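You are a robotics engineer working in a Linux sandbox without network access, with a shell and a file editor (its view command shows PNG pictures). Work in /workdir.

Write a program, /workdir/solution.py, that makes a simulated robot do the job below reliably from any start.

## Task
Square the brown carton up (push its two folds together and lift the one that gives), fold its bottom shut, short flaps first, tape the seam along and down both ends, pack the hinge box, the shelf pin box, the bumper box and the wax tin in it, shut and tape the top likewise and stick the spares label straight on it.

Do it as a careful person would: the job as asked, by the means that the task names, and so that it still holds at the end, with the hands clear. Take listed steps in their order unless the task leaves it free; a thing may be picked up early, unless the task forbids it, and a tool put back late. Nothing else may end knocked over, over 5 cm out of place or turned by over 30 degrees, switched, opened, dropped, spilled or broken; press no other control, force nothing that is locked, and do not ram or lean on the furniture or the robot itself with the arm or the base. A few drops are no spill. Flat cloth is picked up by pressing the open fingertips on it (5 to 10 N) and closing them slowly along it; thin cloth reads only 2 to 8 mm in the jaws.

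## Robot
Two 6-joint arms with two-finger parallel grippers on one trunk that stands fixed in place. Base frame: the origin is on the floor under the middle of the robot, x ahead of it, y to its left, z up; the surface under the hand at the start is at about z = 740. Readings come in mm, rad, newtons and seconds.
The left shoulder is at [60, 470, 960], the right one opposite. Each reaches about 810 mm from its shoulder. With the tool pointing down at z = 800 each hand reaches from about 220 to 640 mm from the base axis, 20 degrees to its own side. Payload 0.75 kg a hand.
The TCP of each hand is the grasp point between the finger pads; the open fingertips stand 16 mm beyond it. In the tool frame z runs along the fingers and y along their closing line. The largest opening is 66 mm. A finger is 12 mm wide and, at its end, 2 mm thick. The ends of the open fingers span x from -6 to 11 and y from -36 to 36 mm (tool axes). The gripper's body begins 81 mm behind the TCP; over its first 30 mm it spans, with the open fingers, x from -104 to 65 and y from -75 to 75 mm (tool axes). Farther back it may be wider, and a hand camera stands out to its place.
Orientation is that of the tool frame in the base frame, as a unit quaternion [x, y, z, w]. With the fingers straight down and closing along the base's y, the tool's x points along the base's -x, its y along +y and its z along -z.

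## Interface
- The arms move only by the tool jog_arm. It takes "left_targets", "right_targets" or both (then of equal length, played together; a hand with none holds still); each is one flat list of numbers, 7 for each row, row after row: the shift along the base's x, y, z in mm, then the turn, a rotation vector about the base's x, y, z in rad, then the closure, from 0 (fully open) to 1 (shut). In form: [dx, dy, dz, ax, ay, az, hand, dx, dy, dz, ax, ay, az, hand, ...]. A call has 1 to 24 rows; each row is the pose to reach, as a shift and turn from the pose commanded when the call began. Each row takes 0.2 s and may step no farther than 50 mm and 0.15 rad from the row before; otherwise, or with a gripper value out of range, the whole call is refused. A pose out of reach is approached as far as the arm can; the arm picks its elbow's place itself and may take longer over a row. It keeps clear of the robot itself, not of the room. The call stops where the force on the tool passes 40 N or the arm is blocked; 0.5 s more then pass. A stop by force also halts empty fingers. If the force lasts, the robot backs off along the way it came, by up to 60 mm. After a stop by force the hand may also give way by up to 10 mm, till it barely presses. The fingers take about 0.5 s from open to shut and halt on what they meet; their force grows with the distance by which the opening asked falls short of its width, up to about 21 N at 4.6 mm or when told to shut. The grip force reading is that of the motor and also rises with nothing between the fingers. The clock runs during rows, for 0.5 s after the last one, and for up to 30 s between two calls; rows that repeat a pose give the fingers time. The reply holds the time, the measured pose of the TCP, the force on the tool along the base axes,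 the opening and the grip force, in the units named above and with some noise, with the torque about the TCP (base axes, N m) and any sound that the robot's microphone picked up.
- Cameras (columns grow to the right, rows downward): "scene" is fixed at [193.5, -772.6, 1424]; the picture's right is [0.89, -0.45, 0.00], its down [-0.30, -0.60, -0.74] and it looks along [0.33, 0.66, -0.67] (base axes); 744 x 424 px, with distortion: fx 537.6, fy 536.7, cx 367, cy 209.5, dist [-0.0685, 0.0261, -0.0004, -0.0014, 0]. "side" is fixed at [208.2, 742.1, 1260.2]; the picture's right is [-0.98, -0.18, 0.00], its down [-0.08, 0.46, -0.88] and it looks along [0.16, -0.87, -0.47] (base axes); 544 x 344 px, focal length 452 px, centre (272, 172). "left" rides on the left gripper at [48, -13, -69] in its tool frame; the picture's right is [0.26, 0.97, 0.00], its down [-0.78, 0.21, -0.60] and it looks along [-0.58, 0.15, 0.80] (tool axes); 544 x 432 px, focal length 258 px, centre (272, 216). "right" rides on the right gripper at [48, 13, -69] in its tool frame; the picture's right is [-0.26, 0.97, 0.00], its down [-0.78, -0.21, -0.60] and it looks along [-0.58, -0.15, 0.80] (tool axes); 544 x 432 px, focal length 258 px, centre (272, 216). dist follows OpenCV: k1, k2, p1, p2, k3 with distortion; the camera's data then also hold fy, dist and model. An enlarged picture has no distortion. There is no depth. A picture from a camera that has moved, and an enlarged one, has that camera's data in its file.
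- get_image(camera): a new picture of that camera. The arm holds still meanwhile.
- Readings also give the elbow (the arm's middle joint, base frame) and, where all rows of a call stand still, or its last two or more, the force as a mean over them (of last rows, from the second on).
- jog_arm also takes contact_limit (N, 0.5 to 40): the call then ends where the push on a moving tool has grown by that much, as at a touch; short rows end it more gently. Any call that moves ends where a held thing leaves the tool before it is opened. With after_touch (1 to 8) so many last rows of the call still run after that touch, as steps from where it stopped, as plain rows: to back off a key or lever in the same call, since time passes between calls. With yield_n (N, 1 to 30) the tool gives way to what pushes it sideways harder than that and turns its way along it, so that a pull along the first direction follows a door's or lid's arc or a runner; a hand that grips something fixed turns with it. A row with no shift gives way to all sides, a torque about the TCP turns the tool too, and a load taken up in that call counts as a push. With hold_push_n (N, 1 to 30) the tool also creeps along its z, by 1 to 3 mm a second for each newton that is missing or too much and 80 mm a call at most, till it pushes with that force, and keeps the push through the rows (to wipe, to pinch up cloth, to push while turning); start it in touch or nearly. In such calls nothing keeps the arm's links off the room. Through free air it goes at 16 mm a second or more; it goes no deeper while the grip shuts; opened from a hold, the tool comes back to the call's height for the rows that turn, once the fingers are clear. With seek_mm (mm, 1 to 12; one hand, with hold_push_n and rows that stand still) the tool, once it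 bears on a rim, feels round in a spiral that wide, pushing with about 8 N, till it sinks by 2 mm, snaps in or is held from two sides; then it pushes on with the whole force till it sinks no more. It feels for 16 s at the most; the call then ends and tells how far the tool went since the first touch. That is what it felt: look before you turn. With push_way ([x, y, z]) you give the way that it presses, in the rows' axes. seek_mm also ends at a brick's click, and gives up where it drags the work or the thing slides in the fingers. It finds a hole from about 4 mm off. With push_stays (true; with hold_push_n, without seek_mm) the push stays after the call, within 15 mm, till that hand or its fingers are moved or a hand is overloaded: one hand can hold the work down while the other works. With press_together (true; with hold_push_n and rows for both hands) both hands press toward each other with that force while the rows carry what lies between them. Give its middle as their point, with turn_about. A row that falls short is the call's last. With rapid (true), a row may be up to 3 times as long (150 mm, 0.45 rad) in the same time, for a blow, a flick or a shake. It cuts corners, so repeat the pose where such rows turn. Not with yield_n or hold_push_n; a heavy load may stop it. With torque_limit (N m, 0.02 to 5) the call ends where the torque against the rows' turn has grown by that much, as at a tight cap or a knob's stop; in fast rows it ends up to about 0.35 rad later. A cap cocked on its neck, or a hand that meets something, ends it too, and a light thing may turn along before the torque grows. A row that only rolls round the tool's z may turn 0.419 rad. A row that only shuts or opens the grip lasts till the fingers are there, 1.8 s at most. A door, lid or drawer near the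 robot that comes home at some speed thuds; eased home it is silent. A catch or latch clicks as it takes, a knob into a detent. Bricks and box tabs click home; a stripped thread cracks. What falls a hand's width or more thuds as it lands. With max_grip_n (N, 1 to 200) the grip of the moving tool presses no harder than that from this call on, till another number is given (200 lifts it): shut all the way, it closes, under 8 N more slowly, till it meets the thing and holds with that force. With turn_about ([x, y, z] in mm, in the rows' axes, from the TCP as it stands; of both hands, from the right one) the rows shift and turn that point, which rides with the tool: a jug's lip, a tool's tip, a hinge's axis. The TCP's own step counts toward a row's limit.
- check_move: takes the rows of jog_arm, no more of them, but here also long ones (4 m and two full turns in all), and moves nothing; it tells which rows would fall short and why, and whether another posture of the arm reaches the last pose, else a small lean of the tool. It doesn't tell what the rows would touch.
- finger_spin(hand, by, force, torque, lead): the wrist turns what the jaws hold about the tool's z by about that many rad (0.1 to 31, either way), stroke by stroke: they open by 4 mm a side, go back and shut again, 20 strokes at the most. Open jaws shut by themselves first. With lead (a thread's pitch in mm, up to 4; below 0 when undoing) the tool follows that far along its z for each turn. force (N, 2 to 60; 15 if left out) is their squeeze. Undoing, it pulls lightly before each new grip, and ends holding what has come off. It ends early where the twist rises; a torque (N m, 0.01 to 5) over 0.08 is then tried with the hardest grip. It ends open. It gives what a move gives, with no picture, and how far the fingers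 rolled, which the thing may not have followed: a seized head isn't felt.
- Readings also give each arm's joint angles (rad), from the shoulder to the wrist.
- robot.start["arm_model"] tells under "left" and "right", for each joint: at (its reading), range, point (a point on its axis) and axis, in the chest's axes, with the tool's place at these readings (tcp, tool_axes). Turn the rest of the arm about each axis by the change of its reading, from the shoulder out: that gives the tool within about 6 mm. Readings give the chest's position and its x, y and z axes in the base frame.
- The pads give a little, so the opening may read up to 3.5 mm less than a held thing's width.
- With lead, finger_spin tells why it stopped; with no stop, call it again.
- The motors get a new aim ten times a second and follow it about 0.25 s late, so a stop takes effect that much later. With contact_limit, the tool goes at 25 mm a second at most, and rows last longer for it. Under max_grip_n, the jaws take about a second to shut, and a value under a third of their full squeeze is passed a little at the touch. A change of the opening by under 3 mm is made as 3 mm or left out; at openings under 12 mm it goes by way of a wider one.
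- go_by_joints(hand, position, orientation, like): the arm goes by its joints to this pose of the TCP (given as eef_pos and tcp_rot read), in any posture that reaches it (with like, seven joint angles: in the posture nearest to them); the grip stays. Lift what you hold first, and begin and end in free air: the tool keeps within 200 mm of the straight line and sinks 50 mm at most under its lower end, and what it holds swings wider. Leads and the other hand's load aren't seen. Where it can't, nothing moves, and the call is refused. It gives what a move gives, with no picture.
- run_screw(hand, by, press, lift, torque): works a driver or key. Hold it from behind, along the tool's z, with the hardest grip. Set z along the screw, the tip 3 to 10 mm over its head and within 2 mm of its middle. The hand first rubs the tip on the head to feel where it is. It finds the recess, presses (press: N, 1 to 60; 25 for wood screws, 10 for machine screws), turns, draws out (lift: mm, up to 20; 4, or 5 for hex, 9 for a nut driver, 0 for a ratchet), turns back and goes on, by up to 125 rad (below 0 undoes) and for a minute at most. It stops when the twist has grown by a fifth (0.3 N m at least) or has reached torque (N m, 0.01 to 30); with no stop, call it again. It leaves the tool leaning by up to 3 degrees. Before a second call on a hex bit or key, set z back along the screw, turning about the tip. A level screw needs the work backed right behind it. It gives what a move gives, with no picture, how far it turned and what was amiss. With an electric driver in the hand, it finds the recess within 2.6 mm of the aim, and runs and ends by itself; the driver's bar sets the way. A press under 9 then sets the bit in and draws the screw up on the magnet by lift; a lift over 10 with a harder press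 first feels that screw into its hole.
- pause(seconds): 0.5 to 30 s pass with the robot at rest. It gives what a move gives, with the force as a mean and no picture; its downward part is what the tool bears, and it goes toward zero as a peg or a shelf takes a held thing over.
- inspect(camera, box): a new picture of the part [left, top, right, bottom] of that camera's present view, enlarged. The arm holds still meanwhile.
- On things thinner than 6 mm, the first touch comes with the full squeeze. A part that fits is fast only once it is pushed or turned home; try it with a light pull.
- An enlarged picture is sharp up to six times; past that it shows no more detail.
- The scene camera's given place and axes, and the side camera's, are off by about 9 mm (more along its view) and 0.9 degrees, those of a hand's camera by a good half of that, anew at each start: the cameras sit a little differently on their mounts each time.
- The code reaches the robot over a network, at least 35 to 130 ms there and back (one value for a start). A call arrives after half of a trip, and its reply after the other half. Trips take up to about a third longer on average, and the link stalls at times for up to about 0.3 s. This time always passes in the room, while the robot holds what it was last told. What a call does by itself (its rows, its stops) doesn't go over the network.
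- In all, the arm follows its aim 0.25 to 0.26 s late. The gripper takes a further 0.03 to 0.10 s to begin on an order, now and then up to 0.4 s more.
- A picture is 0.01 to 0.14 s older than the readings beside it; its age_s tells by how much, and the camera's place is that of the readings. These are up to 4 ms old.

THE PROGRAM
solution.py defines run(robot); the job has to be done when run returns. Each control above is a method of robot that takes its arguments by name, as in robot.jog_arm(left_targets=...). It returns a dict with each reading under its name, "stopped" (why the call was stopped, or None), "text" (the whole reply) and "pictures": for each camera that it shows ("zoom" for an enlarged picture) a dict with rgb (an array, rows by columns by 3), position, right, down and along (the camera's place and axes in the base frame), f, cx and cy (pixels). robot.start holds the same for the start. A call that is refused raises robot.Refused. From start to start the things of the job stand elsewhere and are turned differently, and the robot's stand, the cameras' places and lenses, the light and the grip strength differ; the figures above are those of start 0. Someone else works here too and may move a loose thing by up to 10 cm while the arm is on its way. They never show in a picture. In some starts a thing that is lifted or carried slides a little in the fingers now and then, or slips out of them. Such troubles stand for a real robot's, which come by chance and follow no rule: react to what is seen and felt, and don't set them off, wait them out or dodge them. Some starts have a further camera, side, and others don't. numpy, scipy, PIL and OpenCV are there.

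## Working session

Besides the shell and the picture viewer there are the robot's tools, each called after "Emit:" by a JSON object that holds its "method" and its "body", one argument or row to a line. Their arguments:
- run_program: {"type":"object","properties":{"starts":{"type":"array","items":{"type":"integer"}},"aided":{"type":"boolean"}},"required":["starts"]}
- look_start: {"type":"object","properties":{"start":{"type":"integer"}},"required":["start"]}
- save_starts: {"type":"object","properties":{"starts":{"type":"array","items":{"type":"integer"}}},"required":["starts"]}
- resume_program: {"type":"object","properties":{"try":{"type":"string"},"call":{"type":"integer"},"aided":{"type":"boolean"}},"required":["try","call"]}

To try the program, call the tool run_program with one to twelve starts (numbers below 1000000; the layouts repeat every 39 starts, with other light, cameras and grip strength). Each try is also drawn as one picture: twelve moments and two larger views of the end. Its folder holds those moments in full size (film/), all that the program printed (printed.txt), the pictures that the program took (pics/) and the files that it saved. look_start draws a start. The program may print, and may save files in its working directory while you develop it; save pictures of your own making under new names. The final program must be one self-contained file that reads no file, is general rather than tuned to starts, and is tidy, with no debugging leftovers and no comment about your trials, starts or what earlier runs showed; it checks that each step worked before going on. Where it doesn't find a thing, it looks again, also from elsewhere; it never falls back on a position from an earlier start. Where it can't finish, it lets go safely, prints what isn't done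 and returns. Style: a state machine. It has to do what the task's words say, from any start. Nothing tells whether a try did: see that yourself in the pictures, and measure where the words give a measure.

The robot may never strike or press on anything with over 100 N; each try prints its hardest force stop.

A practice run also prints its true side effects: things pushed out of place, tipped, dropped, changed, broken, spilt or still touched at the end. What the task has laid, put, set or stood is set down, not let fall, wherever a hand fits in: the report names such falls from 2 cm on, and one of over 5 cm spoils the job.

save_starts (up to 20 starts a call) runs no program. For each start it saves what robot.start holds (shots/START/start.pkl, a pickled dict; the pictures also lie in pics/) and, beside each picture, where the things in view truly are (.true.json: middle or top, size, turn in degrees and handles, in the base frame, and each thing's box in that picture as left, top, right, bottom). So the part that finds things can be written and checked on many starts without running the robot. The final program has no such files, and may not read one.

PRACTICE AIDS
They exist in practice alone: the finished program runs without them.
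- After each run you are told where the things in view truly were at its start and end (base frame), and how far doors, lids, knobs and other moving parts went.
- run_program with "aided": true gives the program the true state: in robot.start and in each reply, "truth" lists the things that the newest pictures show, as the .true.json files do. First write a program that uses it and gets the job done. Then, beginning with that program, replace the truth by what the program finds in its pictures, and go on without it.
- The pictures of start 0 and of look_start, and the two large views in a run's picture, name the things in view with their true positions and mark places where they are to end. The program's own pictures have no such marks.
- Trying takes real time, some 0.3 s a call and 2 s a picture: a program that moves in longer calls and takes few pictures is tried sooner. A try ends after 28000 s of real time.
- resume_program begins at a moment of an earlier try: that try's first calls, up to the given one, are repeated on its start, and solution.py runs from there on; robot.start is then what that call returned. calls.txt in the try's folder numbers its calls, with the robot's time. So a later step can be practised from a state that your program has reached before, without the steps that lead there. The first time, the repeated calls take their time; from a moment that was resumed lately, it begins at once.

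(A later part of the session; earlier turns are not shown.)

```bash
cd /workdir && cat src/d_worker.py && cat dev.py | head -150 && cat t15.py
```

```text
# ------------------------------------------------------- moving among things

class Worker(Rig):
    """The robot with what it knows of the things around it."""

    PARK = vec(0, -0.1, 1.5, 0, 1.75, 0)

    def __init__(self, robot):
        super().__init__(robot)
        self.things = []
        self.rest = None  # how a thing stands that has tipped over

    def obstacles(self, *without):
        things = [thing for thing in (*self.things, self.rest) if thing and thing.place is not None and thing not in without]
        return [TRUNK, *(box for thing in things for box in thing.boxes())]

    def other_arm(self, hand):
        arm = self.arms[LEFT if hand == RIGHT else RIGHT]
        return [Box.spanning((-115, 65), (-75, 75), (-240, -60)).moved(*arm.pose()),
                Box.spanning((-25, 20), (-50, 50), (-60, 16)).moved(*arm.pose())]

    def clearance(self, hand, Q, boxes, grip=None):
        """For each posture: how far the hand, its load and the forearm stay from boxes, and the hand's body from the table."""
        arm = self.arms[hand]
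        local = np.vstack([arm.carried, finger_points(66 * (1 - (arm.grip if grip is None else grip))), HAND_BODY])
        hands = np.array([p + local @ R.T for p, R in map(arm.pose, Q)])
        nominal = np.array([p + HAND_BODY @ R.T for p, R, *_ in map(arm.chain, Q)])  # the robot guards its trunk by these
        forearms = np.array([np.linspace(*arm.chain(q + arm.errors[:6])[2][2:4], 7) for q in Q])
        return np.min([distances(hands, boxes).min(1), distances(nominal, [TRUNK]).min(1), distances(forearms, boxes).min(1) - 45,
                       hands[:, -len(HAND_BODY):, 2].min(1) - TABLE], axis=0)

    def rate(self, hand, way, boxes=(), grip=None, start=None):
        """The best joint track along a way, and a mark: 1 is comfortable, 0 is the limit of what can be done."""
        arm, poses = self.arms[hand], dense(way)
        best = -9.0, None
        for q in arm.solutions(*poses[0]) if start is None else [start]:
            Q = arm.track(poses, q)
            mark = min(arm.margin(Q) / 0.15, 1)
            if mark > 0 and boxes:
                mark = min(mark, self.clearance(hand, Q, boxes, grip).min() / 10)
            mark -= 0.01 * np.abs(q - arm.q).sum()
            if mark > best[0]:
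                best = mark, Q
        return best

    def choose(self, options, ways_of, boxes=(), grip=None, least=-0.1):
        """The first option that is comfortable for all hands that it gives a way, else the best; and the postures to begin in."""
        best = least, None, None
        for option in options:
            mark, postures = 1, {}
            for h, way in ways_of(option).items():
                own, Q = self.rate(h, way, boxes, grip)
                mark = min(mark, own)
                if mark <= best[0]:
                    break
                postures[h] = Q[0]
            else:
                best = mark, option, postures
            if mark > 0.85:
                break
        if best[2] is None:
            raise Failure("the hands find no way to do this step")
        return best[1:]

    def raised(self, hand, q, height):
        """A posture above this one, drawn toward the shoulder as far as the reach demands."""
        arm = self.arms[hand]
        p, R = arm.pose(q)
        for back in (0, 40, 80, 120):
            Q = arm.track(dense([(p, R), (p + height * EZ + back * unit((arm.shoulder - p) * (1, 1, 0)), R)]), q)
            if arm.margin(Q) > 0:
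                return Q[-1]
        return q

    def route(self, hand, goal):
        """Postures that lead to a goal clear of everything."""
        arm, boxes = self.arms[hand], [TOP, *self.obstacles(), *self.other_arm(hand)]
        wanted = min(22, self.clearance(hand, [arm.q, goal], boxes).min() - 2)
        best = -np.inf, None
        for up, down, via in ((0, 0, 0), (0, 80, 0), (80, 0, 0), (80, 80, 0), (0, 160, 0), (160, 0, 0), (160, 160, 0),
                              (0, 0, 1), (100, 100, 1), (240, 240, 0), (200, 200, 1)):
            route = [*[self.raised(hand, arm.q, up)] * (up > 0), *[self.PARK] * via,
                     *[self.raised(hand, goal, down)] * (down > 0), goal]
            room = self.clearance(hand, arm.between([arm.q, *route]), boxes).min()
            if room >= wanted:
                return route
            best = max(best, (room, route), key=lambda item: item[0])
        if best[0] < min(0, wanted - 5):
            raise Failure(f"the {hand} arm finds no free way")
        return best[1]

    def travel(self, goals, grip=None):
        """Bring the arms into postures through free air."""
        for h in goals:
            if grip is not None:
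                self.arms[h].grip = grip
        if goals:
            self.sweep({h: self.route(h, q) for h, q in goals.items()})

    def view(self, hand):
        return View(self.arms[hand], self.robot.get_image(camera=hand)["pictures"][hand], self.opening(hand))

    def look(self, target, distance, sights):
        """Pictures of a target; each hand takes the first of its sights (azimuth, tilt) that it can."""
        goals = {}
        for h, options in sights.items():
            options = itertools.product(options, (distance, 0.85 * distance, 1.15 * distance), (0, 180, 90, -90))
            goals |= self.choose(options, lambda o: {h: [eye(target, o[1], *o[0], o[2])]},
                                 [TOP, *self.obstacles(), *self.other_arm(h)], 0)[1]
        self.travel(goals, 0)
        return [self.view(h) for h in sights]

    def park(self, *hands):
        self.travel({h: self.PARK for h in hands if np.abs(self.arms[h].q - self.PARK).max() > 0.1})

    def withdraw(self, hand):
        """Take a hand straight up, if it is down among the things."""
        arm = self.arms[hand]
        height = TABLE + 260 - arm.pose()[0][2]
        if height > 0:
            self.lift_off({hand: []})
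            self.move({hand: [arm.pose(self.raised(hand, arm.q, min(height, 130)))]}, 20)

    def heard(self, sound):
        return sum(line.count(sound) for line in self.reply["text"].splitlines() if line.startswith("heard"))

    def wait(self, seconds):
        self.read(self.robot.pause(seconds=seconds))


import pickle,time,os
np.set_printoptions(precision=1,suppress=True,linewidth=220)
_log=[]; _trace=[]
def print(*a):
    if LOUD: __import__('builtins').print(*a); return
    if not _log: _log.append(open('log.txt','w'))
    _log[0].write(' '.join(map(str,a))+'\n'); _log[0].flush()
LOUD=__name__=='solution' and 'dry' in ''.join(__import__('sys').argv[:1]) or __import__('sys').argv[:1]==['x']
class Counted:
    def __init__(s,robot,n): s.r,s.n,s.start,s.Refused,s.truth,s.fresh,s.clock=robot,n,robot.start,robot.Refused,{},set(),0
    def __getattr__(s,k):
        if k=='r' or k.startswith('__'): raise AttributeError(k)
        f=getattr(s.r,k)
        def g(**a):
            r=f(**a); s.n+=1; s.clock=r.get('clock',s.clock)
            if r.get('truth'): s.fresh={t['name'] for t in r['truth']}; s.truth.update({t['name']:t for t in r['truth']})
            if r.get('stopped'): print('  #%d STOP'%s.n,r['stopped'][:130])
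            for l in r.get('text','').split('\n'):
                if l.startswith('heard'): print('  #%d'%s.n,l[:90])
                if 'out of reach' in l: print('  #%d OOR'%s.n,l[:5],l[l.find(':'):][:130])
            return r
        return g
def part(b,n): return b.robot.truth.get('brown carton '+n)
def cstate(b):
    o=[]
    for n,t in sorted(b.robot.truth.items()):
        if n not in b.robot.fresh: continue
        if n=='brown carton' and t['tilt']%90>2 and t['tilt']%90<88: o.append('tilt%.0f'%t['tilt'])
        elif n.startswith('brown carton') and 'now' in t and (n.endswith('left wall') or abs(t['now'])>2.5 and 'flap' in n): o.append(''.join(w[0] if w!='bottom' else 'B' for w in n.split()[2:])+f"={t['now']:.0f}")
    try:
        l,r=vec(*part(b,'left wall')['centre']),vec(*part(b,'right wall')['centre'])
        if l[1]<r[1]: l,r=r,l
        o.insert(0,'c%s y%.1f'%(((l+r)/2).round().astype(int).tolist(),heading(l-r)-90))
    except TypeError: pass
    return ' '.join(o)
def pr(b,tag='',hs=HANDS,extra=''):
    print('  #%d'%b.robot.n,tag,*['%s%s F%s'%(h[0],(b.pose(h)[0]).round().astype(int).tolist(),b.force(h).round().astype(int).tolist()) for h in hs],cstate(b),extra)
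TRUE={'tape gun':'red tape gun'}
def compare(b,thing):
    t=b.robot.truth.get(TRUE.get(thing.name,thing.name))
    if thing.name=='flat carton' and 'brown carton' in b.robot.truth:
        t=dict(b.robot.truth['brown carton']); a=np.radians(t['yaw']); t['centre']=vec(*t['centre'])+85*vec(np.cos(a),np.sin(a),0)
    if t is None or thing.place is None: return '%s %s'%(thing.name,thing.place)
    return '%s %s err %s %.0f'%(thing.name.split()[0],thing.place.round().astype(int).tolist(),(thing.place[:2]-t['centre'][:2]).round(1),0 if len(thing.yaws)==1 else wrap(thing.place[2]-t['yaw'],90))
def unfold(b,views):
    "the right wall, top and left wall of a shut carton, rectified from each view"
    c=b.carton
    if c.lying or c.long.min()<75: return
    S=np.arange(-230,230.); X=np.arange(-95,95.); p,R=c.pose()
    g=np.dstack(np.broadcast_arrays(X[:,None],np.clip(S,-123.8,123.8)[None],52.5-np.maximum(abs(S)-123.8,0)[None]))
    print('   taped',''.join('.#'[int(k)] for k in c.taped(views)))
    im=np.vstack([v.from_above(v.rgb,p+g@R.T) for v in views]); im[:5,10::20]=255
    cv2.imwrite('top_%d.png'%b.robot.n,im[...,::-1])
def dump(name,views,*rest):
    views=[copy.copy(v) for v in views]
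    for v in views: v.shares,v.known,v.lit=None,{},None
    pickle.dump((views,*rest),open(name,'wb'))
class Dev(Job):
    VERBOSE=(); now=''; SPLIT={}
    def read(s,reply):
        r=super().read(reply)
        if hasattr(s.robot,'n') and 'left_opening' in reply and not LOUD:
            if not _trace: _trace.append(open('trace.txt','w'))
            I=lambda v:','.join(str(int(round(x))) for x in v); o=[]
            for h in getattr(s,'moved',HANDS):
                p,R=s.pose(h); t=getattr(s,'target',{}).get(h)
                o.append('%s[%s]%s F[%s] o%.0f'%(h[0],I(p),'' if t is None else ' e[%s]'%I(p-s.arms[h].pose(t)[0]),I(s.force(h)),s.opening(h)))
            T=s.robot.truth; name=s.carrying[1].name if getattr(s,'carrying',0) else 'red tape gun' if getattr(s,'gun',0) and s.gun.hold is not None else 'spares label' if 'label' in s.now else getattr(s,'watch','')
            _trace[0].write('#%d %s %s %s %s\n'%(s.robot.n,s.now,' '.join(o),cstate(s),'%s%s[%s] y%.0f t%.0f'%('' if name in s.robot.fresh else '~',name[:5],I(T[name]['centre']),T[name].get('yaw',0),T[name].get('tilt',0)) if name in T else '')); _trace[0].flush()
        return r
    def follow(s,tracks,*a,**k):
        s.target={h:Q[-1] for h,Q in tracks.items()}; s.tracks=tracks
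        try: return super().follow(tracks,*a,**k)
        finally: s.target=s.tracks={}
    def play(s,commands,**k):
        s.moved=list(commands); n=len(next(iter(commands.values()))); step=s.SPLIT.get(s.now,n)
        if step>=n: return super().play(commands,**k)
        T=getattr(s,'tracks',{})
        for i in range(0,n,step):
            s.target={h:Q[min(i+step,len(Q))-1] for h,Q in T.items()}; super().play({h:Q[i:i+step] for h,Q in commands.items()},**k)
    def see_carton(s,*a,**k):
        c0=copy.copy(s.carton),s.former; look=s.look; s.look=lambda *a,**k:(setattr(s,'last',look(*a,**k)) or s.last)
        try: v=super().see_carton(*a,**k); unfold(s,v); return v
        finally:
            del s.look; dump('see_%d.pkl'%s.robot.n,s.last,c0,s.table,cstate(s))
            c=s.carton; print('  #%d seen'%s.robot.n,c.place,'sh %.0f'%c.shear,c.short.round(),c.long.round(),np.round(getattr(s,'marks',0),2).tolist(),'| true',cstate(s))
    def pack(s):
        g=s.unpacked()[0]
        try: return super().pack()
        finally:
            if g in s.packed: print('  packed',compare(s,g),s.robot.truth[g.name]['centre'],s.robot.truth[g.name].get('tilt'))
    def stick_label(s):
        try: return super().stick_label()
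        finally: print('  label in hand',getattr(s.label,'debug',0),s.robot.truth.get('spares label'))
    def confirm(s,thing,view,*a):
        s.watch=TRUE.get(thing.name,thing.name); r=super().confirm(thing,view,*a); print('  #%d confirm'%s.robot.n,r,compare(s,thing)); return r
    def check_gun(s):
        v=s.view; s.view=lambda h:(s.kept.append(v(h)) or s.kept[-1]); s.kept=[]
        try: super().check_gun()
        finally:
            del s.view; t=s.robot.truth.get('red tape gun')
            if t and s.kept:
                p,R=held(s.pose(RIGHT),inverse(s.gun.hand())); print('  #%d hold'%s.robot.n,s.gun.hold,'centre err',p+R@vec(0,0,29)-t['centre'],'tilt %.0f/%.0f yaw %.0f/%.0f'%(np.degrees(np.arccos(R[2,2])),t['tilt'],heading(R[:,0]),t['yaw']))
                pickle.dump((s.kept[-1],t,s.gun.hold),open('gun_%d.pkl'%s.robot.n,'wb'))
            s.kept=[]
    def move(s,ways,*a,**k):
        r=super().move(ways,*a,**k)
        if s.now in s.VERBOSE: pr(s,'',list(ways))
        return r
class Any(pickle.Unpickler):
    def find_class(s,m,n): return globals()[n] if m in('<run_path>','solution') else type(n,(),{}) if m=='__main__' else super().find_class(m,n)
def register():
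    import sys,types
    sys.modules.setdefault(__name__,types.ModuleType(__name__)).__dict__.update(globals())
def defaults(b):
    register()
    f=Job(type('R',(),{'start':b.reply})())
    for k,v in f.__dict__.items(): b.__dict__.setdefault(k,v)
    for n in ('carton','gun','feeder','label'):
        for k,v in getattr(f,n).__dict__.items(): getattr(b,n).__dict__.setdefault(k,v)
    for g,h in zip(b.goods,f.goods):
        for k,v in h.__dict__.items(): g.__dict__.setdefault(k,v)
def start(robot,ck=None):
    if ck:
        import glob
        n,state,d=Any(open(glob.glob('/workdir/runs/%s*/ck_%s.pkl'%ck)[0],'rb')).load()
        b=Dev.__new__(Dev); b.__dict__.update(d); b.robot=Counted(robot,n); b.progress=None; defaults(b); b.read(robot.start)
        if robot.start.get('truth'): b.robot.truth={t['name']:t for t in robot.start['truth']}
        return b,getattr(b,state)
    register(); b=Dev(Counted(robot,0)); return b,b.calibrate
def save(b,state):
    d={k:v for k,v in b.__dict__.items() if k not in('robot','last') and not callable(v)}; d['reply']={k:v for k,v in d['reply'].items() if k!='pictures'}
    pickle.dump((b.robot.n,state.__name__,d),open('ck_%d.pkl'%b.robot.n,'wb'))
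def drive(b,state,stop=(),most=110,catch=True):
    while state and (most:=most-1)>=0:
        b.now=state.__name__
        if b.now not in('calibrate','survey'): save(b,state)
        print('== #%d t=%.0f cpu %.0f %s'%(b.robot.n,b.robot.clock,time.process_time(),b.now))
        if b.now in stop: break
        if b.now=='lay_out': print('  ',' | '.join(compare(b,t) for t in b.things if t is not b.carton),'front',b.table.front)
        state=b.step(state) if catch else state()
        if max(b.failures.values(),default=0)>=b.MOST_FAILURES: b.give_up(); break
        if b.now=='lay_out': print('   station',b.station,'bench',b.bench)
def surveyed(robot):
    "skip the calibration on a start that has one on file"
    import glob
    for f in glob.glob('/workdir/v/sv*.pkl'):
        n,state,d=Any(open(f,'rb')).load()
import sys; sys.argv=['x']
exec(open('solution.py').read().split('def run(robot):\n    b,s')[0])
register()
n,state,d=Any(open('runs/143_start213/ck_121.pkl','rb')).load()
b=Dev.__new__(Dev); b.__dict__.update(d)
a=b.arms[RIGHT]
print('errors',a.errors[:6]*57.3,a.errors[6:9],a.errors[9:12]*57.3)
for q in (vec(1.642,0.403,2.686,-2.046,1.527,1.597),vec(1.642,0.276,2.693,-2.044,1.475,1.482)):
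  for name,qq in(('read',q),('cmd',q+a.lead(q))):
    p,R,pts,ax=a.chain(qq); print(name,'nom',p,'z',R[:,2]*100,'y',R[:,1]*100,'x',R[:,0]*100,'wrist',pts[3],'lowest',(p+HAND_BODY@R.T)[:,2].min())
  p,R=a.pose(q); print('cal',p,R[:,2]*100,(p+HAND_BODY@R.T)[:,2].min())
m,way,q=b.plan_standing(b.carton,b.station,b.obstacles(b.carton)); print(m,q*100,way[0][0],way[1][0])
Q=a.track(dense(way),q); print((Q*100).round()); print(b.clearance(RIGHT,Q,b.obstacles(b.carton),.3))
print(b.station,b.table.front)
```

```bash
cd /workdir && ls runs/148_start236 | head -80; tail -40 runs/148_start236/log.txt; echo; tail -25 runs/148_start238/log.txt; cat src/f_erect.py
```

```text
calls.txt
ck_110.pkl
ck_114.pkl
ck_129.pkl
ck_133.pkl
ck_146.pkl
ck_149.pkl
ck_157.pkl
ck_160.pkl
ck_170.pkl
ck_172.pkl
ck_184.pkl
ck_212.pkl
ck_223.pkl
ck_226.pkl
ck_231.pkl
ck_234.pkl
ck_239.pkl
ck_242.pkl
ck_246.pkl
ck_249.pkl
ck_252.pkl
ck_254.pkl
ck_266.pkl
ck_291.pkl
ck_302.pkl
ck_305.pkl
ck_319.pkl
ck_322.pkl
ck_335.pkl
ck_338.pkl
ck_344.pkl
ck_347.pkl
ck_364.pkl
ck_387.pkl
ck_390.pkl
ck_406.pkl
ck_429.pkl
ck_432.pkl
ck_449.pkl
ck_47.pkl
ck_473.pkl
ck_476.pkl
ck_492.pkl
ck_516.pkl
ck_519.pkl
ck_526.pkl
ck_529.pkl
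ck_531.pkl
ck_534.pkl
ck_536.pkl
ck_539.pkl
ck_541.pkl
ck_544.pkl
ck_546.pkl
ck_549.pkl
ck_551.pkl
ck_554.pkl
ck_64.pkl
ck_84.pkl
ck_96.pkl
film
film.png
gun_185.pkl
gun_189.pkl
gun_197.pkl
gun_213.pkl
gun_216.pkl
gun_267.pkl
gun_271.pkl
gun_280.pkl
gun_292.pkl
gun_295.pkl
log.txt
pics
printed.txt
see_114.pkl
see_133.pkl
see_149.pkl
see_160.pkl
  #481 confirm True bumper [521, 190, 71] err [6.2 3.1] 1
  #492 confirm True bumper [314, 55, 0] err [5.8 1.4] 1
== #492 t=959 cpu 85 pack
  #496 confirm True bumper [316, 56, 0] err [7.6 2. ] 1
  #500 confirm True bumper [315, 55, 0] err [6.7 1.4] 1
  packed bumper [370, -153, 6] err [8.9 3.2] 2 [361.0, -156.0, 826.0] 0
== #516 t=1004 cpu 86 assess
  #519 seen [ 389.5 -151.     4. ] sh 90 [0. 0.] [-42. -42.] 0 | true c[381, -154, 792] y3.8 btf=-47 ftf=-47 lBf=90 lw=90 rBf=90
== #519 t=1008 cpu 87 fold_short
== #526 t=1035 cpu 87 assess
  #529 seen [ 389.5 -150.5    3.8] sh 90 [90. 90.] [-42. -42.] 0 | true c[381, -154, 792] y3.8 btf=-47 ftf=-47 lBf=90 ltf=93 lw=90 rBf=90 rtf=93
== #529 t=1036 cpu 88 fold_long
fold_long: the hands find no way to do this step
== #529 t=1036 cpu 88 recover
== #531 t=1044 cpu 88 assess
  #534 seen [ 389.5 -150.5    3.8] sh 90 [90. 90.] [-42. -42.] 0 | true c[381, -154, 792] y3.8 btf=-47 ftf=-47 lBf=90 ltf=93 lw=90 rBf=90 rtf=93
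== #534 t=1047 cpu 89 fold_long
fold_long: the hands find no way to do this step
== #534 t=1047 cpu 89 recover
== #536 t=1055 cpu 89 assess
  #539 seen [ 389.5 -150.5    3.8] sh 90 [90. 90.] [-41. -41.] 0 | true c[381, -154, 792] y3.8 btf=-47 ftf=-47 lBf=90 ltf=93 lw=90 rBf=90 rtf=93
== #539 t=1058 cpu 89 fold_long
fold_long: the hands find no way to do this step
== #539 t=1058 cpu 89 recover
== #541 t=1066 cpu 89 assess
  #544 seen [ 389.5 -151.     4. ] sh 90 [90. 90.] [-41. -41.] 0 | true c[381, -154, 792] y3.8 btf=-47 ftf=-47 lBf=90 ltf=93 lw=90 rBf=90 rtf=93
== #544 t=1069 cpu 90 fold_long
fold_long: the hands find no way to do this step
== #544 t=1069 cpu 90 recover
== #546 t=1077 cpu 90 assess
  #549 seen [ 390.  -150.5    4. ] sh 90 [90. 90.] [-41. -41.] 0 | true c[381, -154, 792] y3.8 btf=-47 ftf=-47 lBf=90 ltf=93 lw=90 rBf=90 rtf=93
== #549 t=1080 cpu 91 fold_long
fold_long: the hands find no way to do this step
== #549 t=1080 cpu 91 recover
== #551 t=1088 cpu 91 assess
  #554 seen [ 389.5 -150.5    4. ] sh 90 [90. 90.] [-41. -41.] 0 | true c[381, -154, 792] y3.8 btf=-47 ftf=-47 lBf=90 ltf=93 lw=90 rBf=90 rtf=93
== #554 t=1091 cpu 92 fold_long
fold_long: the hands find no way to do this step
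Not done: shutting and taping the top, sticking the label on
END failures {'fold_long': 6}

  #573 seen [ 387.  -160.5    3.2] sh 90 [90. 90.] [-50. -50.] 0 | true c[385, -162, 792] y2.8 btf=-50 ftf=-48 lBf=90 ltf=93 lw=92 rBf=90 rtf=93
== #573 t=1083 cpu 92 fold_long
fold_long: the hands find no way to do this step
== #573 t=1083 cpu 92 recover
== #575 t=1091 cpu 92 assess
  #578 seen [ 386.5 -160.5    3.2] sh 90 [90. 90.] [-49. -49.] 0 | true c[385, -162, 792] y2.8 btf=-50 ftf=-48 lBf=90 ltf=93 lw=92 rBf=90 rtf=93
== #578 t=1094 cpu 93 fold_long
fold_long: the hands find no way to do this step
== #578 t=1094 cpu 93 recover
== #580 t=1102 cpu 93 assess
  #583 seen [ 386.5 -160.5    3.2] sh 90 [90. 90.] [-49. -49.] 0 | true c[385, -162, 792] y2.8 btf=-50 ftf=-48 lBf=90 ltf=93 lw=92 rBf=90 rtf=93
== #583 t=1105 cpu 94 fold_long
fold_long: the hands find no way to do this step
== #583 t=1105 cpu 94 recover
== #585 t=1113 cpu 94 assess
  #588 seen [ 387.  -160.5    3.5] sh 90 [90. 90.] [-49. -49.] 0 | true c[385, -162, 792] y2.8 btf=-50 ftf=-48 lBf=90 ltf=93 lw=92 rBf=90 rtf=93
== #588 t=1116 cpu 94 fold_long
fold_long: the hands find no way to do this step
== #588 t=1116 cpu 94 recover
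== #590 t=1124 cpu 95 assess
  #593 seen [ 387.  -161.     3.5] sh 90 [90. 90.] [-49. -49.] 0 | true c[385, -162, 792] y2.8 btf=-50 ftf=-48 lBf=90 ltf=93 lw=92 rBf=90 rtf=93
== #593 t=1128 cpu 95 fold_long
fold_long: the hands find no way to do this step
Not done: shutting and taping the top, sticking the label on
END failures {'fold_long': 6}


# ------------------------------------------- squaring the carton, turning it

class Squaring(namedtuple("Squaring", "origin axes x shift flip slant")):
    """The hands' poses while the flat carton opens to an angle: the left one blocks a fold, the right one lifts the other.

    They meet the folds at x, and take the carton to the right by shift."""

    TILT = 18

    def point(self, angle, y, z):
        return self.origin + self.axes @ vec(self.x, y - self.shift * np.clip((angle - 66) / 20, 0, 1), z)

    def lifter(self, angle, out=0, up=0, depth=None):
        """One fingertip reaches below the top of the fold by depth; by default so far that the other comes to bear."""
        cos, sin = np.cos(np.radians(angle)), np.sin(np.radians(angle))
        depth = depth or np.interp(angle, (70, 84), (16, 20.4))
        y = -35 - 171 * cos - 3.7 * sin + depth * min(np.tan(np.radians(self.TILT)), cos / sin)
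        return tip_at(self.point(angle, y - out, 7 + 170 * sin - depth + up),
                      self.axes @ rx(self.TILT) @ rz(90 - 90 * self.flip) @ DOWN, 3.5, -33 * self.flip)

    def blocker(self, angle, out=0, up=0, risen=True):
        """Once the wall is steep, the hand leans away from it, and the fingertips rise unless they stick to it."""
        (azimuth, tilt), steep = self.slant, np.interp(angle, (62, 82), (0, 1))
        return tip_at(self.point(angle, 204 + out, 13 * np.sin(np.radians(tilt)) + up + 22 * steep * risen),
                      lean(self.axes @ rz(azimuth) @ EY, tilt + steep * (36 - tilt)) @ rz(180))


class Erecting(Preparing):
    """The states that square the carton up, stand it on an end, spin it and roll it over."""

    def lay_out(self):
        """Choose where the carton is to be squared up and where it is to stand."""
        def cost(move):
            return np.linalg.norm(move[:2]) / 600 + abs(move[2] - swing) / 50

        self.station = self.choose_station(-150)
        swing = np.clip(self.flat.place[2], -8, 16) - self.flat.place[2]
        moves = sorted(corners(np.arange(-135, 91, 15), np.arange(-45, 106, 15), {swing, swing / 2, 0}), key=cost)
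        fixed, tube = [TRUNK, *self.feeder.boxes(), *self.gun.boxes()], Carton()
        best = -np.inf, None
        for move in moves:
            place = self.flat.place + move
            if move.any() and distances(self.flat.boxes(place)[0].points(25), fixed).min() < 12:
                continue
            mark, plan, _ = self.plan_squaring(place, fixed)
            if mark - cost(move) > best[0]:
                tube.place = vec(*plan.point(90, 75, 0)[:2], place[2])
                mark = min(mark, 0.4 + self.plan_standing(tube, self.station, fixed)[0])
                best = max(best, (mark - cost(move), place), key=lambda item: item[0])
            if best[0] > 0.8 - cost(move):
                break
        self.bench = best[1]
        return self.clear

    def work_room(self):
        """The part of the table that the carton and the hands need."""
        fold = Box.spanning((-150, 150), (-206, 275), (0, 100))
        return [Box.spanning((0, self.station[0] + 175), (-500, 85), (TABLE, TABLE + 100)),
                *(fold.moved(*self.flat.pose(place)) for place in (self.flat.place, self.bench) if place is not None)]

    def motor_room(self):
        """Where the motor of the hand that blocks the fold would best come down as it leans."""
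        plan = self.plan_squaring(self.bench, self.obstacles(self.flat, self.carton, *self.goods))[1]
        motor = Box.spanning((-130, -40), (-45, 45), (-147, -73))
        return [motor.moved(*plan.blocker(angle, risen=False)) for angle in (66, 74, 82) if plan]

    def clear(self):
        """Set the goods aside that are in the way."""
        def within(boxes):
            return [good for good in self.goods if distances(good.boxes()[0].points(15), boxes).min() < 0]

        room, crowding = self.work_room() + self.motor_room(), within(self.work_room())
        if not crowding and self.plan_squaring(self.bench, self.obstacles(self.flat, self.carton))[0] < 0.7:
            crowding = within(room)
        if not crowding:
            return self.square if self.flat.place is None else self.drag
        for good in sorted(crowding, key=lambda good: -good.place[1]):
            if self.transfer(LEFT, good, self.spare_places(good, room)):
                return self.clear
        for good in crowding:
            if (self.make_room(good, [], room)
                    or self.transfer(RIGHT, good, self.free_places(good, np.arange(280, 400, 15), (0, 20, 40), range(0, 360, 30)))):
                return self.clear
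        return self.nudge(max(crowding, key=lambda good: good.place[1]))

    def see_goods(self):
        """The goods may have been pushed about: see where they are, and clear them away again."""
        self.make_way(LEFT)
        self.travel({LEFT: vec(*self.SURVEY[LEFT][9])}, 0)
        views = [self.view(LEFT)]
        for good in self.goods:
            if not good.search(views, self.table, near=200):
                self.find(good)
        self.bench = self.carton.flat_place()
        return self.clear

    def choose_station(self, y):
        """A place near this y at which the carton has room to spin."""
        wish = vec(np.clip(self.table.front + 110, 350, 385), y)
        places = corners(wish[0] + np.arange(-15, 16, 5), y + np.arange(-60, 61, 5), (TABLE + 20,))
        room = distances(places[:, None] + drum(0, 0, 152, (0,)), [*self.feeder.boxes(), *self.gun.boxes()]).min(1)
        return places[np.argmax(10 * np.minimum(room, 22) - np.linalg.norm(places[:, :2] - wish, axis=1)), :2]

    def see_carton(self, hands=HANDS):
        """Look at the carton from both sides and bring what is known of it up to date.

        Once its bottom is shut, its outline is much the same every way up; the tape tells whether it has turned."""
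        guesses = [self.carton, *filter(None, [self.former])]
        for tilts, turns in (((45, 35, 55), (10, 30, -10, 50)), ((30, 20), (50, 70, 30))):
            sights = {h: [(SIDE[h] * (90 + turn_), tilt) for turn_ in turns for tilt in tilts] for h in hands}
            views = self.look(self.carton.pose()[0] + 20 * EZ, 400, sights)
            fits = [copy.copy(guess) for guess in guesses]
            marks = [guess.refit(views, self.table) for guess in fits]
            if max(marks) > 0.7:
                marks = [mark + 0.05 * guess.taped(views, -1 if guess.floored else 1).sum() for mark, guess in zip(marks, fits)]
                marks[0] += 0.08
                vars(self.carton).update(vars(fits[np.argmax(marks)]))
                self.former = None
                return views
        raise Failure("the carton is not as it should be")

    def see_flat(self):
        centre = self.flat.pose()[0]
        views = self.look(centre, 400, {h: [(SIDE[h] * (90 + a), tilt) for tilt in (35, 45) for a in (10, 30, 50)] for h in HANDS})
        if not (self.flat.refit(views) or self.flat.search(views, self.table)):
            self.find(self.flat)

    def drag(self):
        """Slide the flat carton under the fingertips to where it can be squared up. Towed by an end, it turns as well."""
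        flat, spread = self.flat, 15000.0  # the square of the radius at which the table's friction acts
        for _ in range(7):
            self.see_flat()
            centre, axes = flat.pose()
            (across, along, _), swing = (self.bench - flat.place) * (1, 1, 0) @ axes, np.radians(self.bench[2] - flat.place[2])
            if np.hypot(across, along) < 12 and abs(swing) < 0.11:
                break
            if abs(swing) > 0.11:
                across = np.copysign(max(abs(across), spread * abs(swing) / 140), across)
            lever = np.clip(-spread * swing * across / (across ** 2 + 400), -140, 140)

            def way(option):
                share, azimuth, tilt = option
                y = 10 + share * lever
                move = axes @ vec(across * (1 + (y - 10) ** 2 / spread), along, 0)
                touch = tip_at(centre + axes @ vec(0, y, np.interp(y, (35, 204), (13, 7))), axes @ rz(azimuth) @ lean(-EX, tilt), 3.5)
                there = shifted(touch, move + 8 * unit(move))
                return {RIGHT: [shifted(touch, 40 * EZ), touch, there, shifted(there, 40 * EZ)]}

            option, postures = self.choose(itertools.product((1, 0.6, 0.3, 0), (90, 45, 0, 135), (0, 8)), way, self.obstacles(flat), 0)
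            _, touch, there, _ = way(option)[RIGHT]
            self.travel(postures, 0)
            self.place({RIGHT: shifted(touch, 8 * EZ)})
            self.slide(RIGHT, touch, there, 8)
            flat.place = flat.place + axes @ vec(across, along, 0) + vec(0, 0, np.degrees(-option[0] * lever * across / spread))
        else:
            self.see_flat()
        return self.crack

    def plan_squaring(self, place, boxes, angle=2):
        """The mark of the best way to square the carton up at a place, that way, and the postures to begin in."""
        origin, axes = self.flat.pose(place)
        tube = Carton()
        for shift in (0, 30, 60, 90, 120):
            tube.place, tube.shear = vec(*(origin + axes @ vec(0, 146 - shift, 0))[:2], place[2]), 135
            if min(distances(box.points(30), boxes).min() for box in tube.boxes()) > 12:
                break
        best = -np.inf, None, None
        for x in (-10, -25, 8):
            lifts = []
            for flip in (1, -1):
                plan = Squaring(origin, axes, x, shift, flip, None)
                way = [plan.lifter(angle, 12, 50), plan.lifter(angle, 12, 4), *map(plan.lifter, np.linspace(angle + 8, 135, 6))]
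                lifts.append((*self.rate(RIGHT, way, boxes, 0), plan))
            lift_mark, lift, plan = max(lifts, key=lambda result: result[0])
            if lift_mark <= best[0]:
                continue
            for slant in ((0, 25), (20, 25), (35, 25), (0, 30), (20, 30), (35, 30), (20, 35), (35, 35)):
                plan = plan._replace(slant=slant)
                way = [plan.blocker(0, 8, 50), plan.blocker(0, 8), plan.blocker(82, risen=False), plan.blocker(90),
                       plan.blocker(90, 90, 90)]
                mark, block = self.rate(LEFT, way, boxes, 1)
                mark = min(lift_mark, mark - (slant[1] - 25) / 20)
                if mark > max(best[0], -0.6):
                    best = mark, plan, {LEFT: block[0], RIGHT: lift[0]}
                if best[0] > 0.8:
                    return best
        return best

    def reach_folds(self, angle):
        """Set the left fingertips on the table beside one fold, with the right hand over the other."""
        _, plan, postures = self.plan_squaring(self.flat.place if angle == 2 else self.bench,
                                               self.obstacles(self.flat, self.carton), angle)
        if not plan:
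            raise Failure("the hands cannot get at the carton's folds")
        self.arms[LEFT].grip, self.arms[RIGHT].grip = 1, 0
        self.travel(postures)
        self.place({LEFT: plan.blocker(0, 8, 6), RIGHT: plan.lifter(angle, 12, 9 if angle == 2 else 0)})
        self.move({LEFT: [plan.blocker(0, 8)]}, 4, {LEFT: [ZERO, -8 * EZ]})
        return plan

    def push_folds(self, plan, stages, up=0, depth=None):
        """Go through stages: angle, gap, push along the carton, and how hard the left and the right hand press down."""
        along = plan.axes[:, 1]
        self.move({LEFT: [plan.blocker(a, gap) for a, gap, *_ in stages[1:]],
                   RIGHT: [plan.lifter(a, gap, up, depth) for a, gap, *_ in stages[1:]]}, 7,
                  {LEFT: [-f * along - z * EZ for *_, f, z, _ in stages], RIGHT: [f * along - z * EZ for *_, f, _, z in stages]})

    def crack(self):
        """Push the folds together and lift the one that gives. Lying flat, it gives only to a push at mid thickness."""
        plan = self.reach_folds(2)
        self.move({RIGHT: [plan.lifter(2, 12, 0, 12)]}, 4, {RIGHT: [ZERO, -5 * EZ]})
        up = self.pose(RIGHT)[0][2] - self.arms[RIGHT].aim[0][2] + (1, 2.5, -0.5, 4, -2)[self.failures["crack"] % 5]
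        self.place({RIGHT: plan.lifter(2, 8, up, 3.5)}, 1, 3)
        give = max(abs(np.diff([arm.lead(arm.q, k * plan.axes[:, 1])[0] for k in (0, 1)])[0]) for arm in self.arms.values())
        push = min(16, 0.105 / give)
        stages = [(2, 8, 0, 8, 0), *((2, 0, f, 10, 0) for f in np.linspace(2, push, 5))]
        self.push_folds(plan, stages, up, 3.5)
        span = apart(*map(self.pose, HANDS))[0]
        stages = [stages[-1], *((a, 0, push, 10, 0) for a in (6, 10, 16)), (22, 0, 0.8 * push, 8, 0), (30, 0, 0.6 * push, 6, 0)]
        self.push_folds(plan, stages, up, 3.5)
        opened = 3 < span - apart(*map(self.pose, HANDS))[0] < 27
        stages = [stages[-1], *((a, 0, 7, 5, 0) for a in (40, 50, 60, 50, 40))] if opened else [(30, 0, 0, 3, 0)]
        self.push_folds(plan, [*stages, (30, 0, 3, 3, 0), *((a, 4, 0, 2, 0) for a in (22, 12, 5)[:1 if opened else 3])], up, 3.5)
        self.move({h: [shifted(self.pose(h), SIDE[h] * 20 * plan.axes[:, 1] + z * EZ) for z in (3, 60)] for h in HANDS})
        if not opened:
            raise Failure("the carton does not open")
        self.carton.place, self.carton.shear, self.flat.place = self.flat.place, 16, None
        return self.assess

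    def square(self):
        """Push on, and bend the walls so far past square that they spring back to square."""
        carton = self.carton
        self.bench = carton.flat_place()
        plan = self.reach_folds(carton.shear)
        stages = [(a, 0, 7, 5 * (a < 60), 0) for a in np.linspace(carton.shear, 82, 10)]
        self.push_folds(plan, [(carton.shear, 8, 0, 8, 0), *stages, (87, 0, 7, 0, 5), (92, 0, 6, 0, 10), (97, 0, 6, 0, 16)])
        self.move({LEFT: [plan.blocker(90, 25, 25), plan.blocker(90, 90, 90)]})
        self.withdraw(LEFT)
        self.move({RIGHT: [plan.lifter(a) for a in range(106, 135, 7)]}, 10, {RIGHT: 5 * plan.axes[:, 1] - 14 * EZ})
        self.wait(10)
        plan = plan._replace(origin=plan.origin - plan.shift * plan.axes[:, 1], shift=0)
        clear = [plan.lifter(a, 0, up) for a, up in zip(range(127, 80, -7), range(6, 20, 2))]  # so as not to drag the walls back
        self.move({RIGHT: clear}, 12, free=False)
        self.move({RIGHT: [plan.lifter(80, 15, 35), plan.lifter(80, 20, 70)]})
        carton.place, carton.shear = vec(*plan.point(90, 75, 0)[:2], carton.place[2]), 88
        return self.assess

    def spin(self):
        """Give the standing carton a quarter turn: two fingertips push opposite walls."""
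        carton = self.carton
        across = carton.across
        start, end = carton.place + vec(0, 0, 90) * across, vec(*self.station, -90)
        half, lever = (124, 60) if across else (89, 90)
        height, shares = carton.pose()[0][2] + 30, np.linspace(0, 1, 10)

        def at(h, style, k, out=0, up=0):
            x, y, yaw = start + k * (end - start)
            point = vec(x, y, height + up) + SIDE[h] * rz(yaw) @ vec(-half - out - np.interp(yaw, (-45, 0), (0, 8)), lever, 0)
            return tip_at(point, lean(rz(style[0]) @ EY * SIDE[h], style[1]), -3)

        def way(h, style):
            return [at(h, style, 0, 20, 65), at(h, style, 0, 18), *(at(h, style, k) for k in shares),
                    at(h, style, 1, 20), at(h, style, 1, 20, 65)]

        ways, postures = {}, {}
        for h in HANDS:
            styles = itertools.product((2 - 6 * SIDE[h], -12 * SIDE[h], 8 * SIDE[h]), (50, 42, 58, 35))
            style, posture = self.choose(styles, lambda style: {h: way(h, style)}, self.obstacles(carton), 1)
            ways[h], postures[h] = way(h, style), posture[h]
        self.travel(postures, 1)
        self.place({h: ways[h][1] for h in HANDS}, 3)
        self.former, carton.place = copy.copy(carton), vec(*self.station, 0 if across else -90)
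        carton.credit = carton.credit[::-1] if across else carton.credit + self.tape
        pushes = [ZERO, *(rz(-90 * k) @ EX * (0.5 + 1.5 * carton.floored) for k in shares), ZERO]
        self.move({h: ways[h][2:-1] for h in HANDS}, 12, {h: SIDE[h] * np.array(pushes) for h in HANDS})
        self.move({h: ways[h][-1:] for h in HANDS})
        return self.assess

    def shift(self):
        """Clamp the standing carton by its ends and slide it to its station."""
        carton = self.carton
        start, goal, height = carton.place, vec(*self.station, 0), carton.pose()[0][2] + 32

        def at(h, slant, k, out=0, up=0):
            x, y, yaw = start + k * (goal - start)
            back = SIDE[h] * rz(yaw) @ EY
            return tip_at(vec(x, y, height + up) + (124 + out) * back, lean(back, slant), -6)

        def ways(slant):
            return {h: [at(h, slant, 0, 30, 70), at(h, slant, 0, 14), at(h, slant, 1), at(h, slant, 1, 30, 70)] for h in HANDS}

        slant, postures = self.choose((80, 76, 68, 58), ways, self.obstacles(carton), 0)
        clamp = 7 + 2 * carton.floored
        stages = [(0, 0, 0), (0, 0, 0), (0, 0, 3), (0, 0, clamp), (1, 0, clamp), (1, 0, clamp), (1, 0, 3), (1, 0, 0), (1, 4, 0), (1, 20, 0)]
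        drag = (0.5 + carton.floored) * unit((goal - start) * (1, 1, 0))
        self.travel(postures, 0)
        self.place({h: way[1] for h, way in ways(slant).items()})
        self.move({h: [at(h, slant, k, out) for k, out, _ in stages[1:]] for h in HANDS}, 8,
                  {h: [-SIDE[h] * f * EY + drag * k * (f > 0) for k, _, f in stages] for h in HANDS})
        carton.place = goal
        self.move({h: way[-1:] for h, way in ways(slant).items()})
        return self.assess

    def roll(self):
        """Clamp the carton by its ends and roll it away from the robot, so that its open end faces the robot."""
        carton = self.carton
        start, fixed = carton.place, self.obstacles(carton)

        def pose(goal, angle, lift=0):
            x, y, yaw = start + angle / 90 * (goal - start)
            t = np.radians(angle)
            return vec(x, y, TABLE + 89 * np.sin(t) + 136 * np.cos(t) + lift), rz(yaw) @ ry(angle)

        def at(h, option, angle, lift=0, out=0):
            slant, x, goal, twist = option
            back = SIDE[h] * EY
            return held(pose(goal, angle, lift), tip_at(x * EX + (124 + out) * back, ry(-twist) @ lean(back, slant), -6))

        def ways(option):
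            return {h: [shifted(at(h, option, 0, 0, 30), 60 * EZ), at(h, option, 0, 0, 14), *(at(h, option, a, 14) for a in (0, 30, 60, 90)),
                        at(h, option, 90, -2, 22), shifted(at(h, option, 90, 0, 40), 90 * EZ)] for h in HANDS}

        def room(goal):
            body = Box.spanning((-89, 89), (-124, 124), (-136, 53)).points(30)
            return min(distances(p + body @ R.T, fixed).min() for p, R in (pose(goal, a) for a in (30, 60, 90)))

        def ease(goal):
            rolled.place = goal
            return min(self.plan_standing(rolled, station, fixed)[0], 0.6)

        def squeeze(stages, step):
            self.move({h: [at(h, option, *stage[:3]) for stage in stages[1:]] for h in HANDS}, step,
                      {h: [-SIDE[h] * f * EY + 0.6 * (lift > 0) * EZ for _, lift, _, f in stages] for h in HANDS})
            return apart(*map(self.pose, HANDS))[0]

        rolled, station = Carton(), self.choose_station(-155)
        rolled.floored = True
        goals = corners((460, 435, 410), start[1] + vec(0, -25, 25, -50, 50, -75), (0,))
        goals = [(ease(goal), goal) for goal in goals if room(goal) > 10]
        goals = [goal for mark, goal in sorted(goals, key=lambda item: -item[0]) if mark > 0.3][:10]
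        option, postures = self.choose(itertools.product((79, 76), (-30, -50), goals, (45, 60, 30)), ways, fixed, 0)
        self.travel(postures, 0)
        self.place({h: way[1] for h, way in ways(option).items()})
        span = squeeze([(0, 0, 0, f) for f in (0, 0, 3, 6, 9)], 6)
        self.former, self.station, rolled.place = copy.copy(carton), station, option[2]
        vars(carton).update(vars(rolled))
        for angles in ((0, 0, 10, 20, 30), (30, 40, 50), (50, 60, 70), (70, 80, 90)):
            if squeeze([(a, 14, 0, 9) for a in angles], 15) < span - 16:
                self.move({h: [shifted(self.pose(h), 50 * SIDE[h] * EY + z * EZ) for z in (10, 50)] for h in HANDS}, 15, free=False)
                raise Failure("the carton has slipped from between the hands")
        squeeze([(90, 14, 0, 9), *((90, -2, out, f) for out, f in ((0, 9), (0, 6.5), (0, 4), (0, 2), (0, 0), (3, 0), (8, 0), (22, 0)))], 6)
        self.move({h: way[-1:] for h, way in ways(option).items()})
        return self.assess

    def plan_standing(self, carton, station, boxes):
        """The mark of the best way to pinch a lying carton's upper flap and swing it up, that way, and the posture to begin in."""
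        start, yaw, shear = carton.pose()[0], carton.place[2], np.radians(carton.shear)
        rise = 52.5 if carton.floored else 136
        best = -1, None, None
        for skew, bend, y, flip in itertools.product((25, 40, 10, -5, 55, -20), (0, 6), (0, -25), (1, -1)):
            def at(angle, lift=0, depth=115):
                k, t = angle / 90, np.radians(angle)
                centre = vec(*(start[:2] + k * (station - start[:2])), TABLE + 89 * np.cos(t) + rise * np.sin(t) + lift)
                flap = vec(86.5 * np.sin(shear), y - 86.5 * np.cos(shear), 52.5), ry(bend)
                hold = held(flap, ((depth - 52.5) * EZ, frame(rx(skew) @ -EZ, flip * EX)))
                return held((centre, rz(yaw * (1 - k)) @ ry(angle - 90)), hold)

            way = [at(0, depth=170), at(0), *(at(a, 22) for a in range(10, 81, 10)), at(90, 14), at(90), at(90, depth=175)]
            mark, Q = self.rate(RIGHT, way, boxes, 0.3)
            if mark > best[0]:
                best = mark, way, Q[0]
            if mark > 0.6:
                break
        return best

    def stand(self):
        """Pinch the upper flap of the lying carton and swing it up, so that the carton stands on its other end."""
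        carton, arm = self.carton, self.arms[RIGHT]
        mark, way, posture = self.plan_standing(carton, self.station, self.obstacles(carton))
        if mark < -0.1:
            raise Failure("the hand cannot get at the carton's upper flap")
        before, grasp, *swing, down, off = way
        self.park(LEFT)
        self.travel({RIGHT: posture}, 0.3)
        self.place({RIGHT: before})
        self.place({RIGHT: grasp}, step=20)
        self.grip({RIGHT: 1})
        self.former, arm.load = copy.copy(carton), 1.2 * EZ
        carton.lying, carton.place = False, vec(*self.station, 0)
        self.move({RIGHT: [*swing, down]}, 15)
        arm.load = ZERO
        self.grip({RIGHT: 0.5})
        self.move({RIGHT: [off]})
        return self.assess
```

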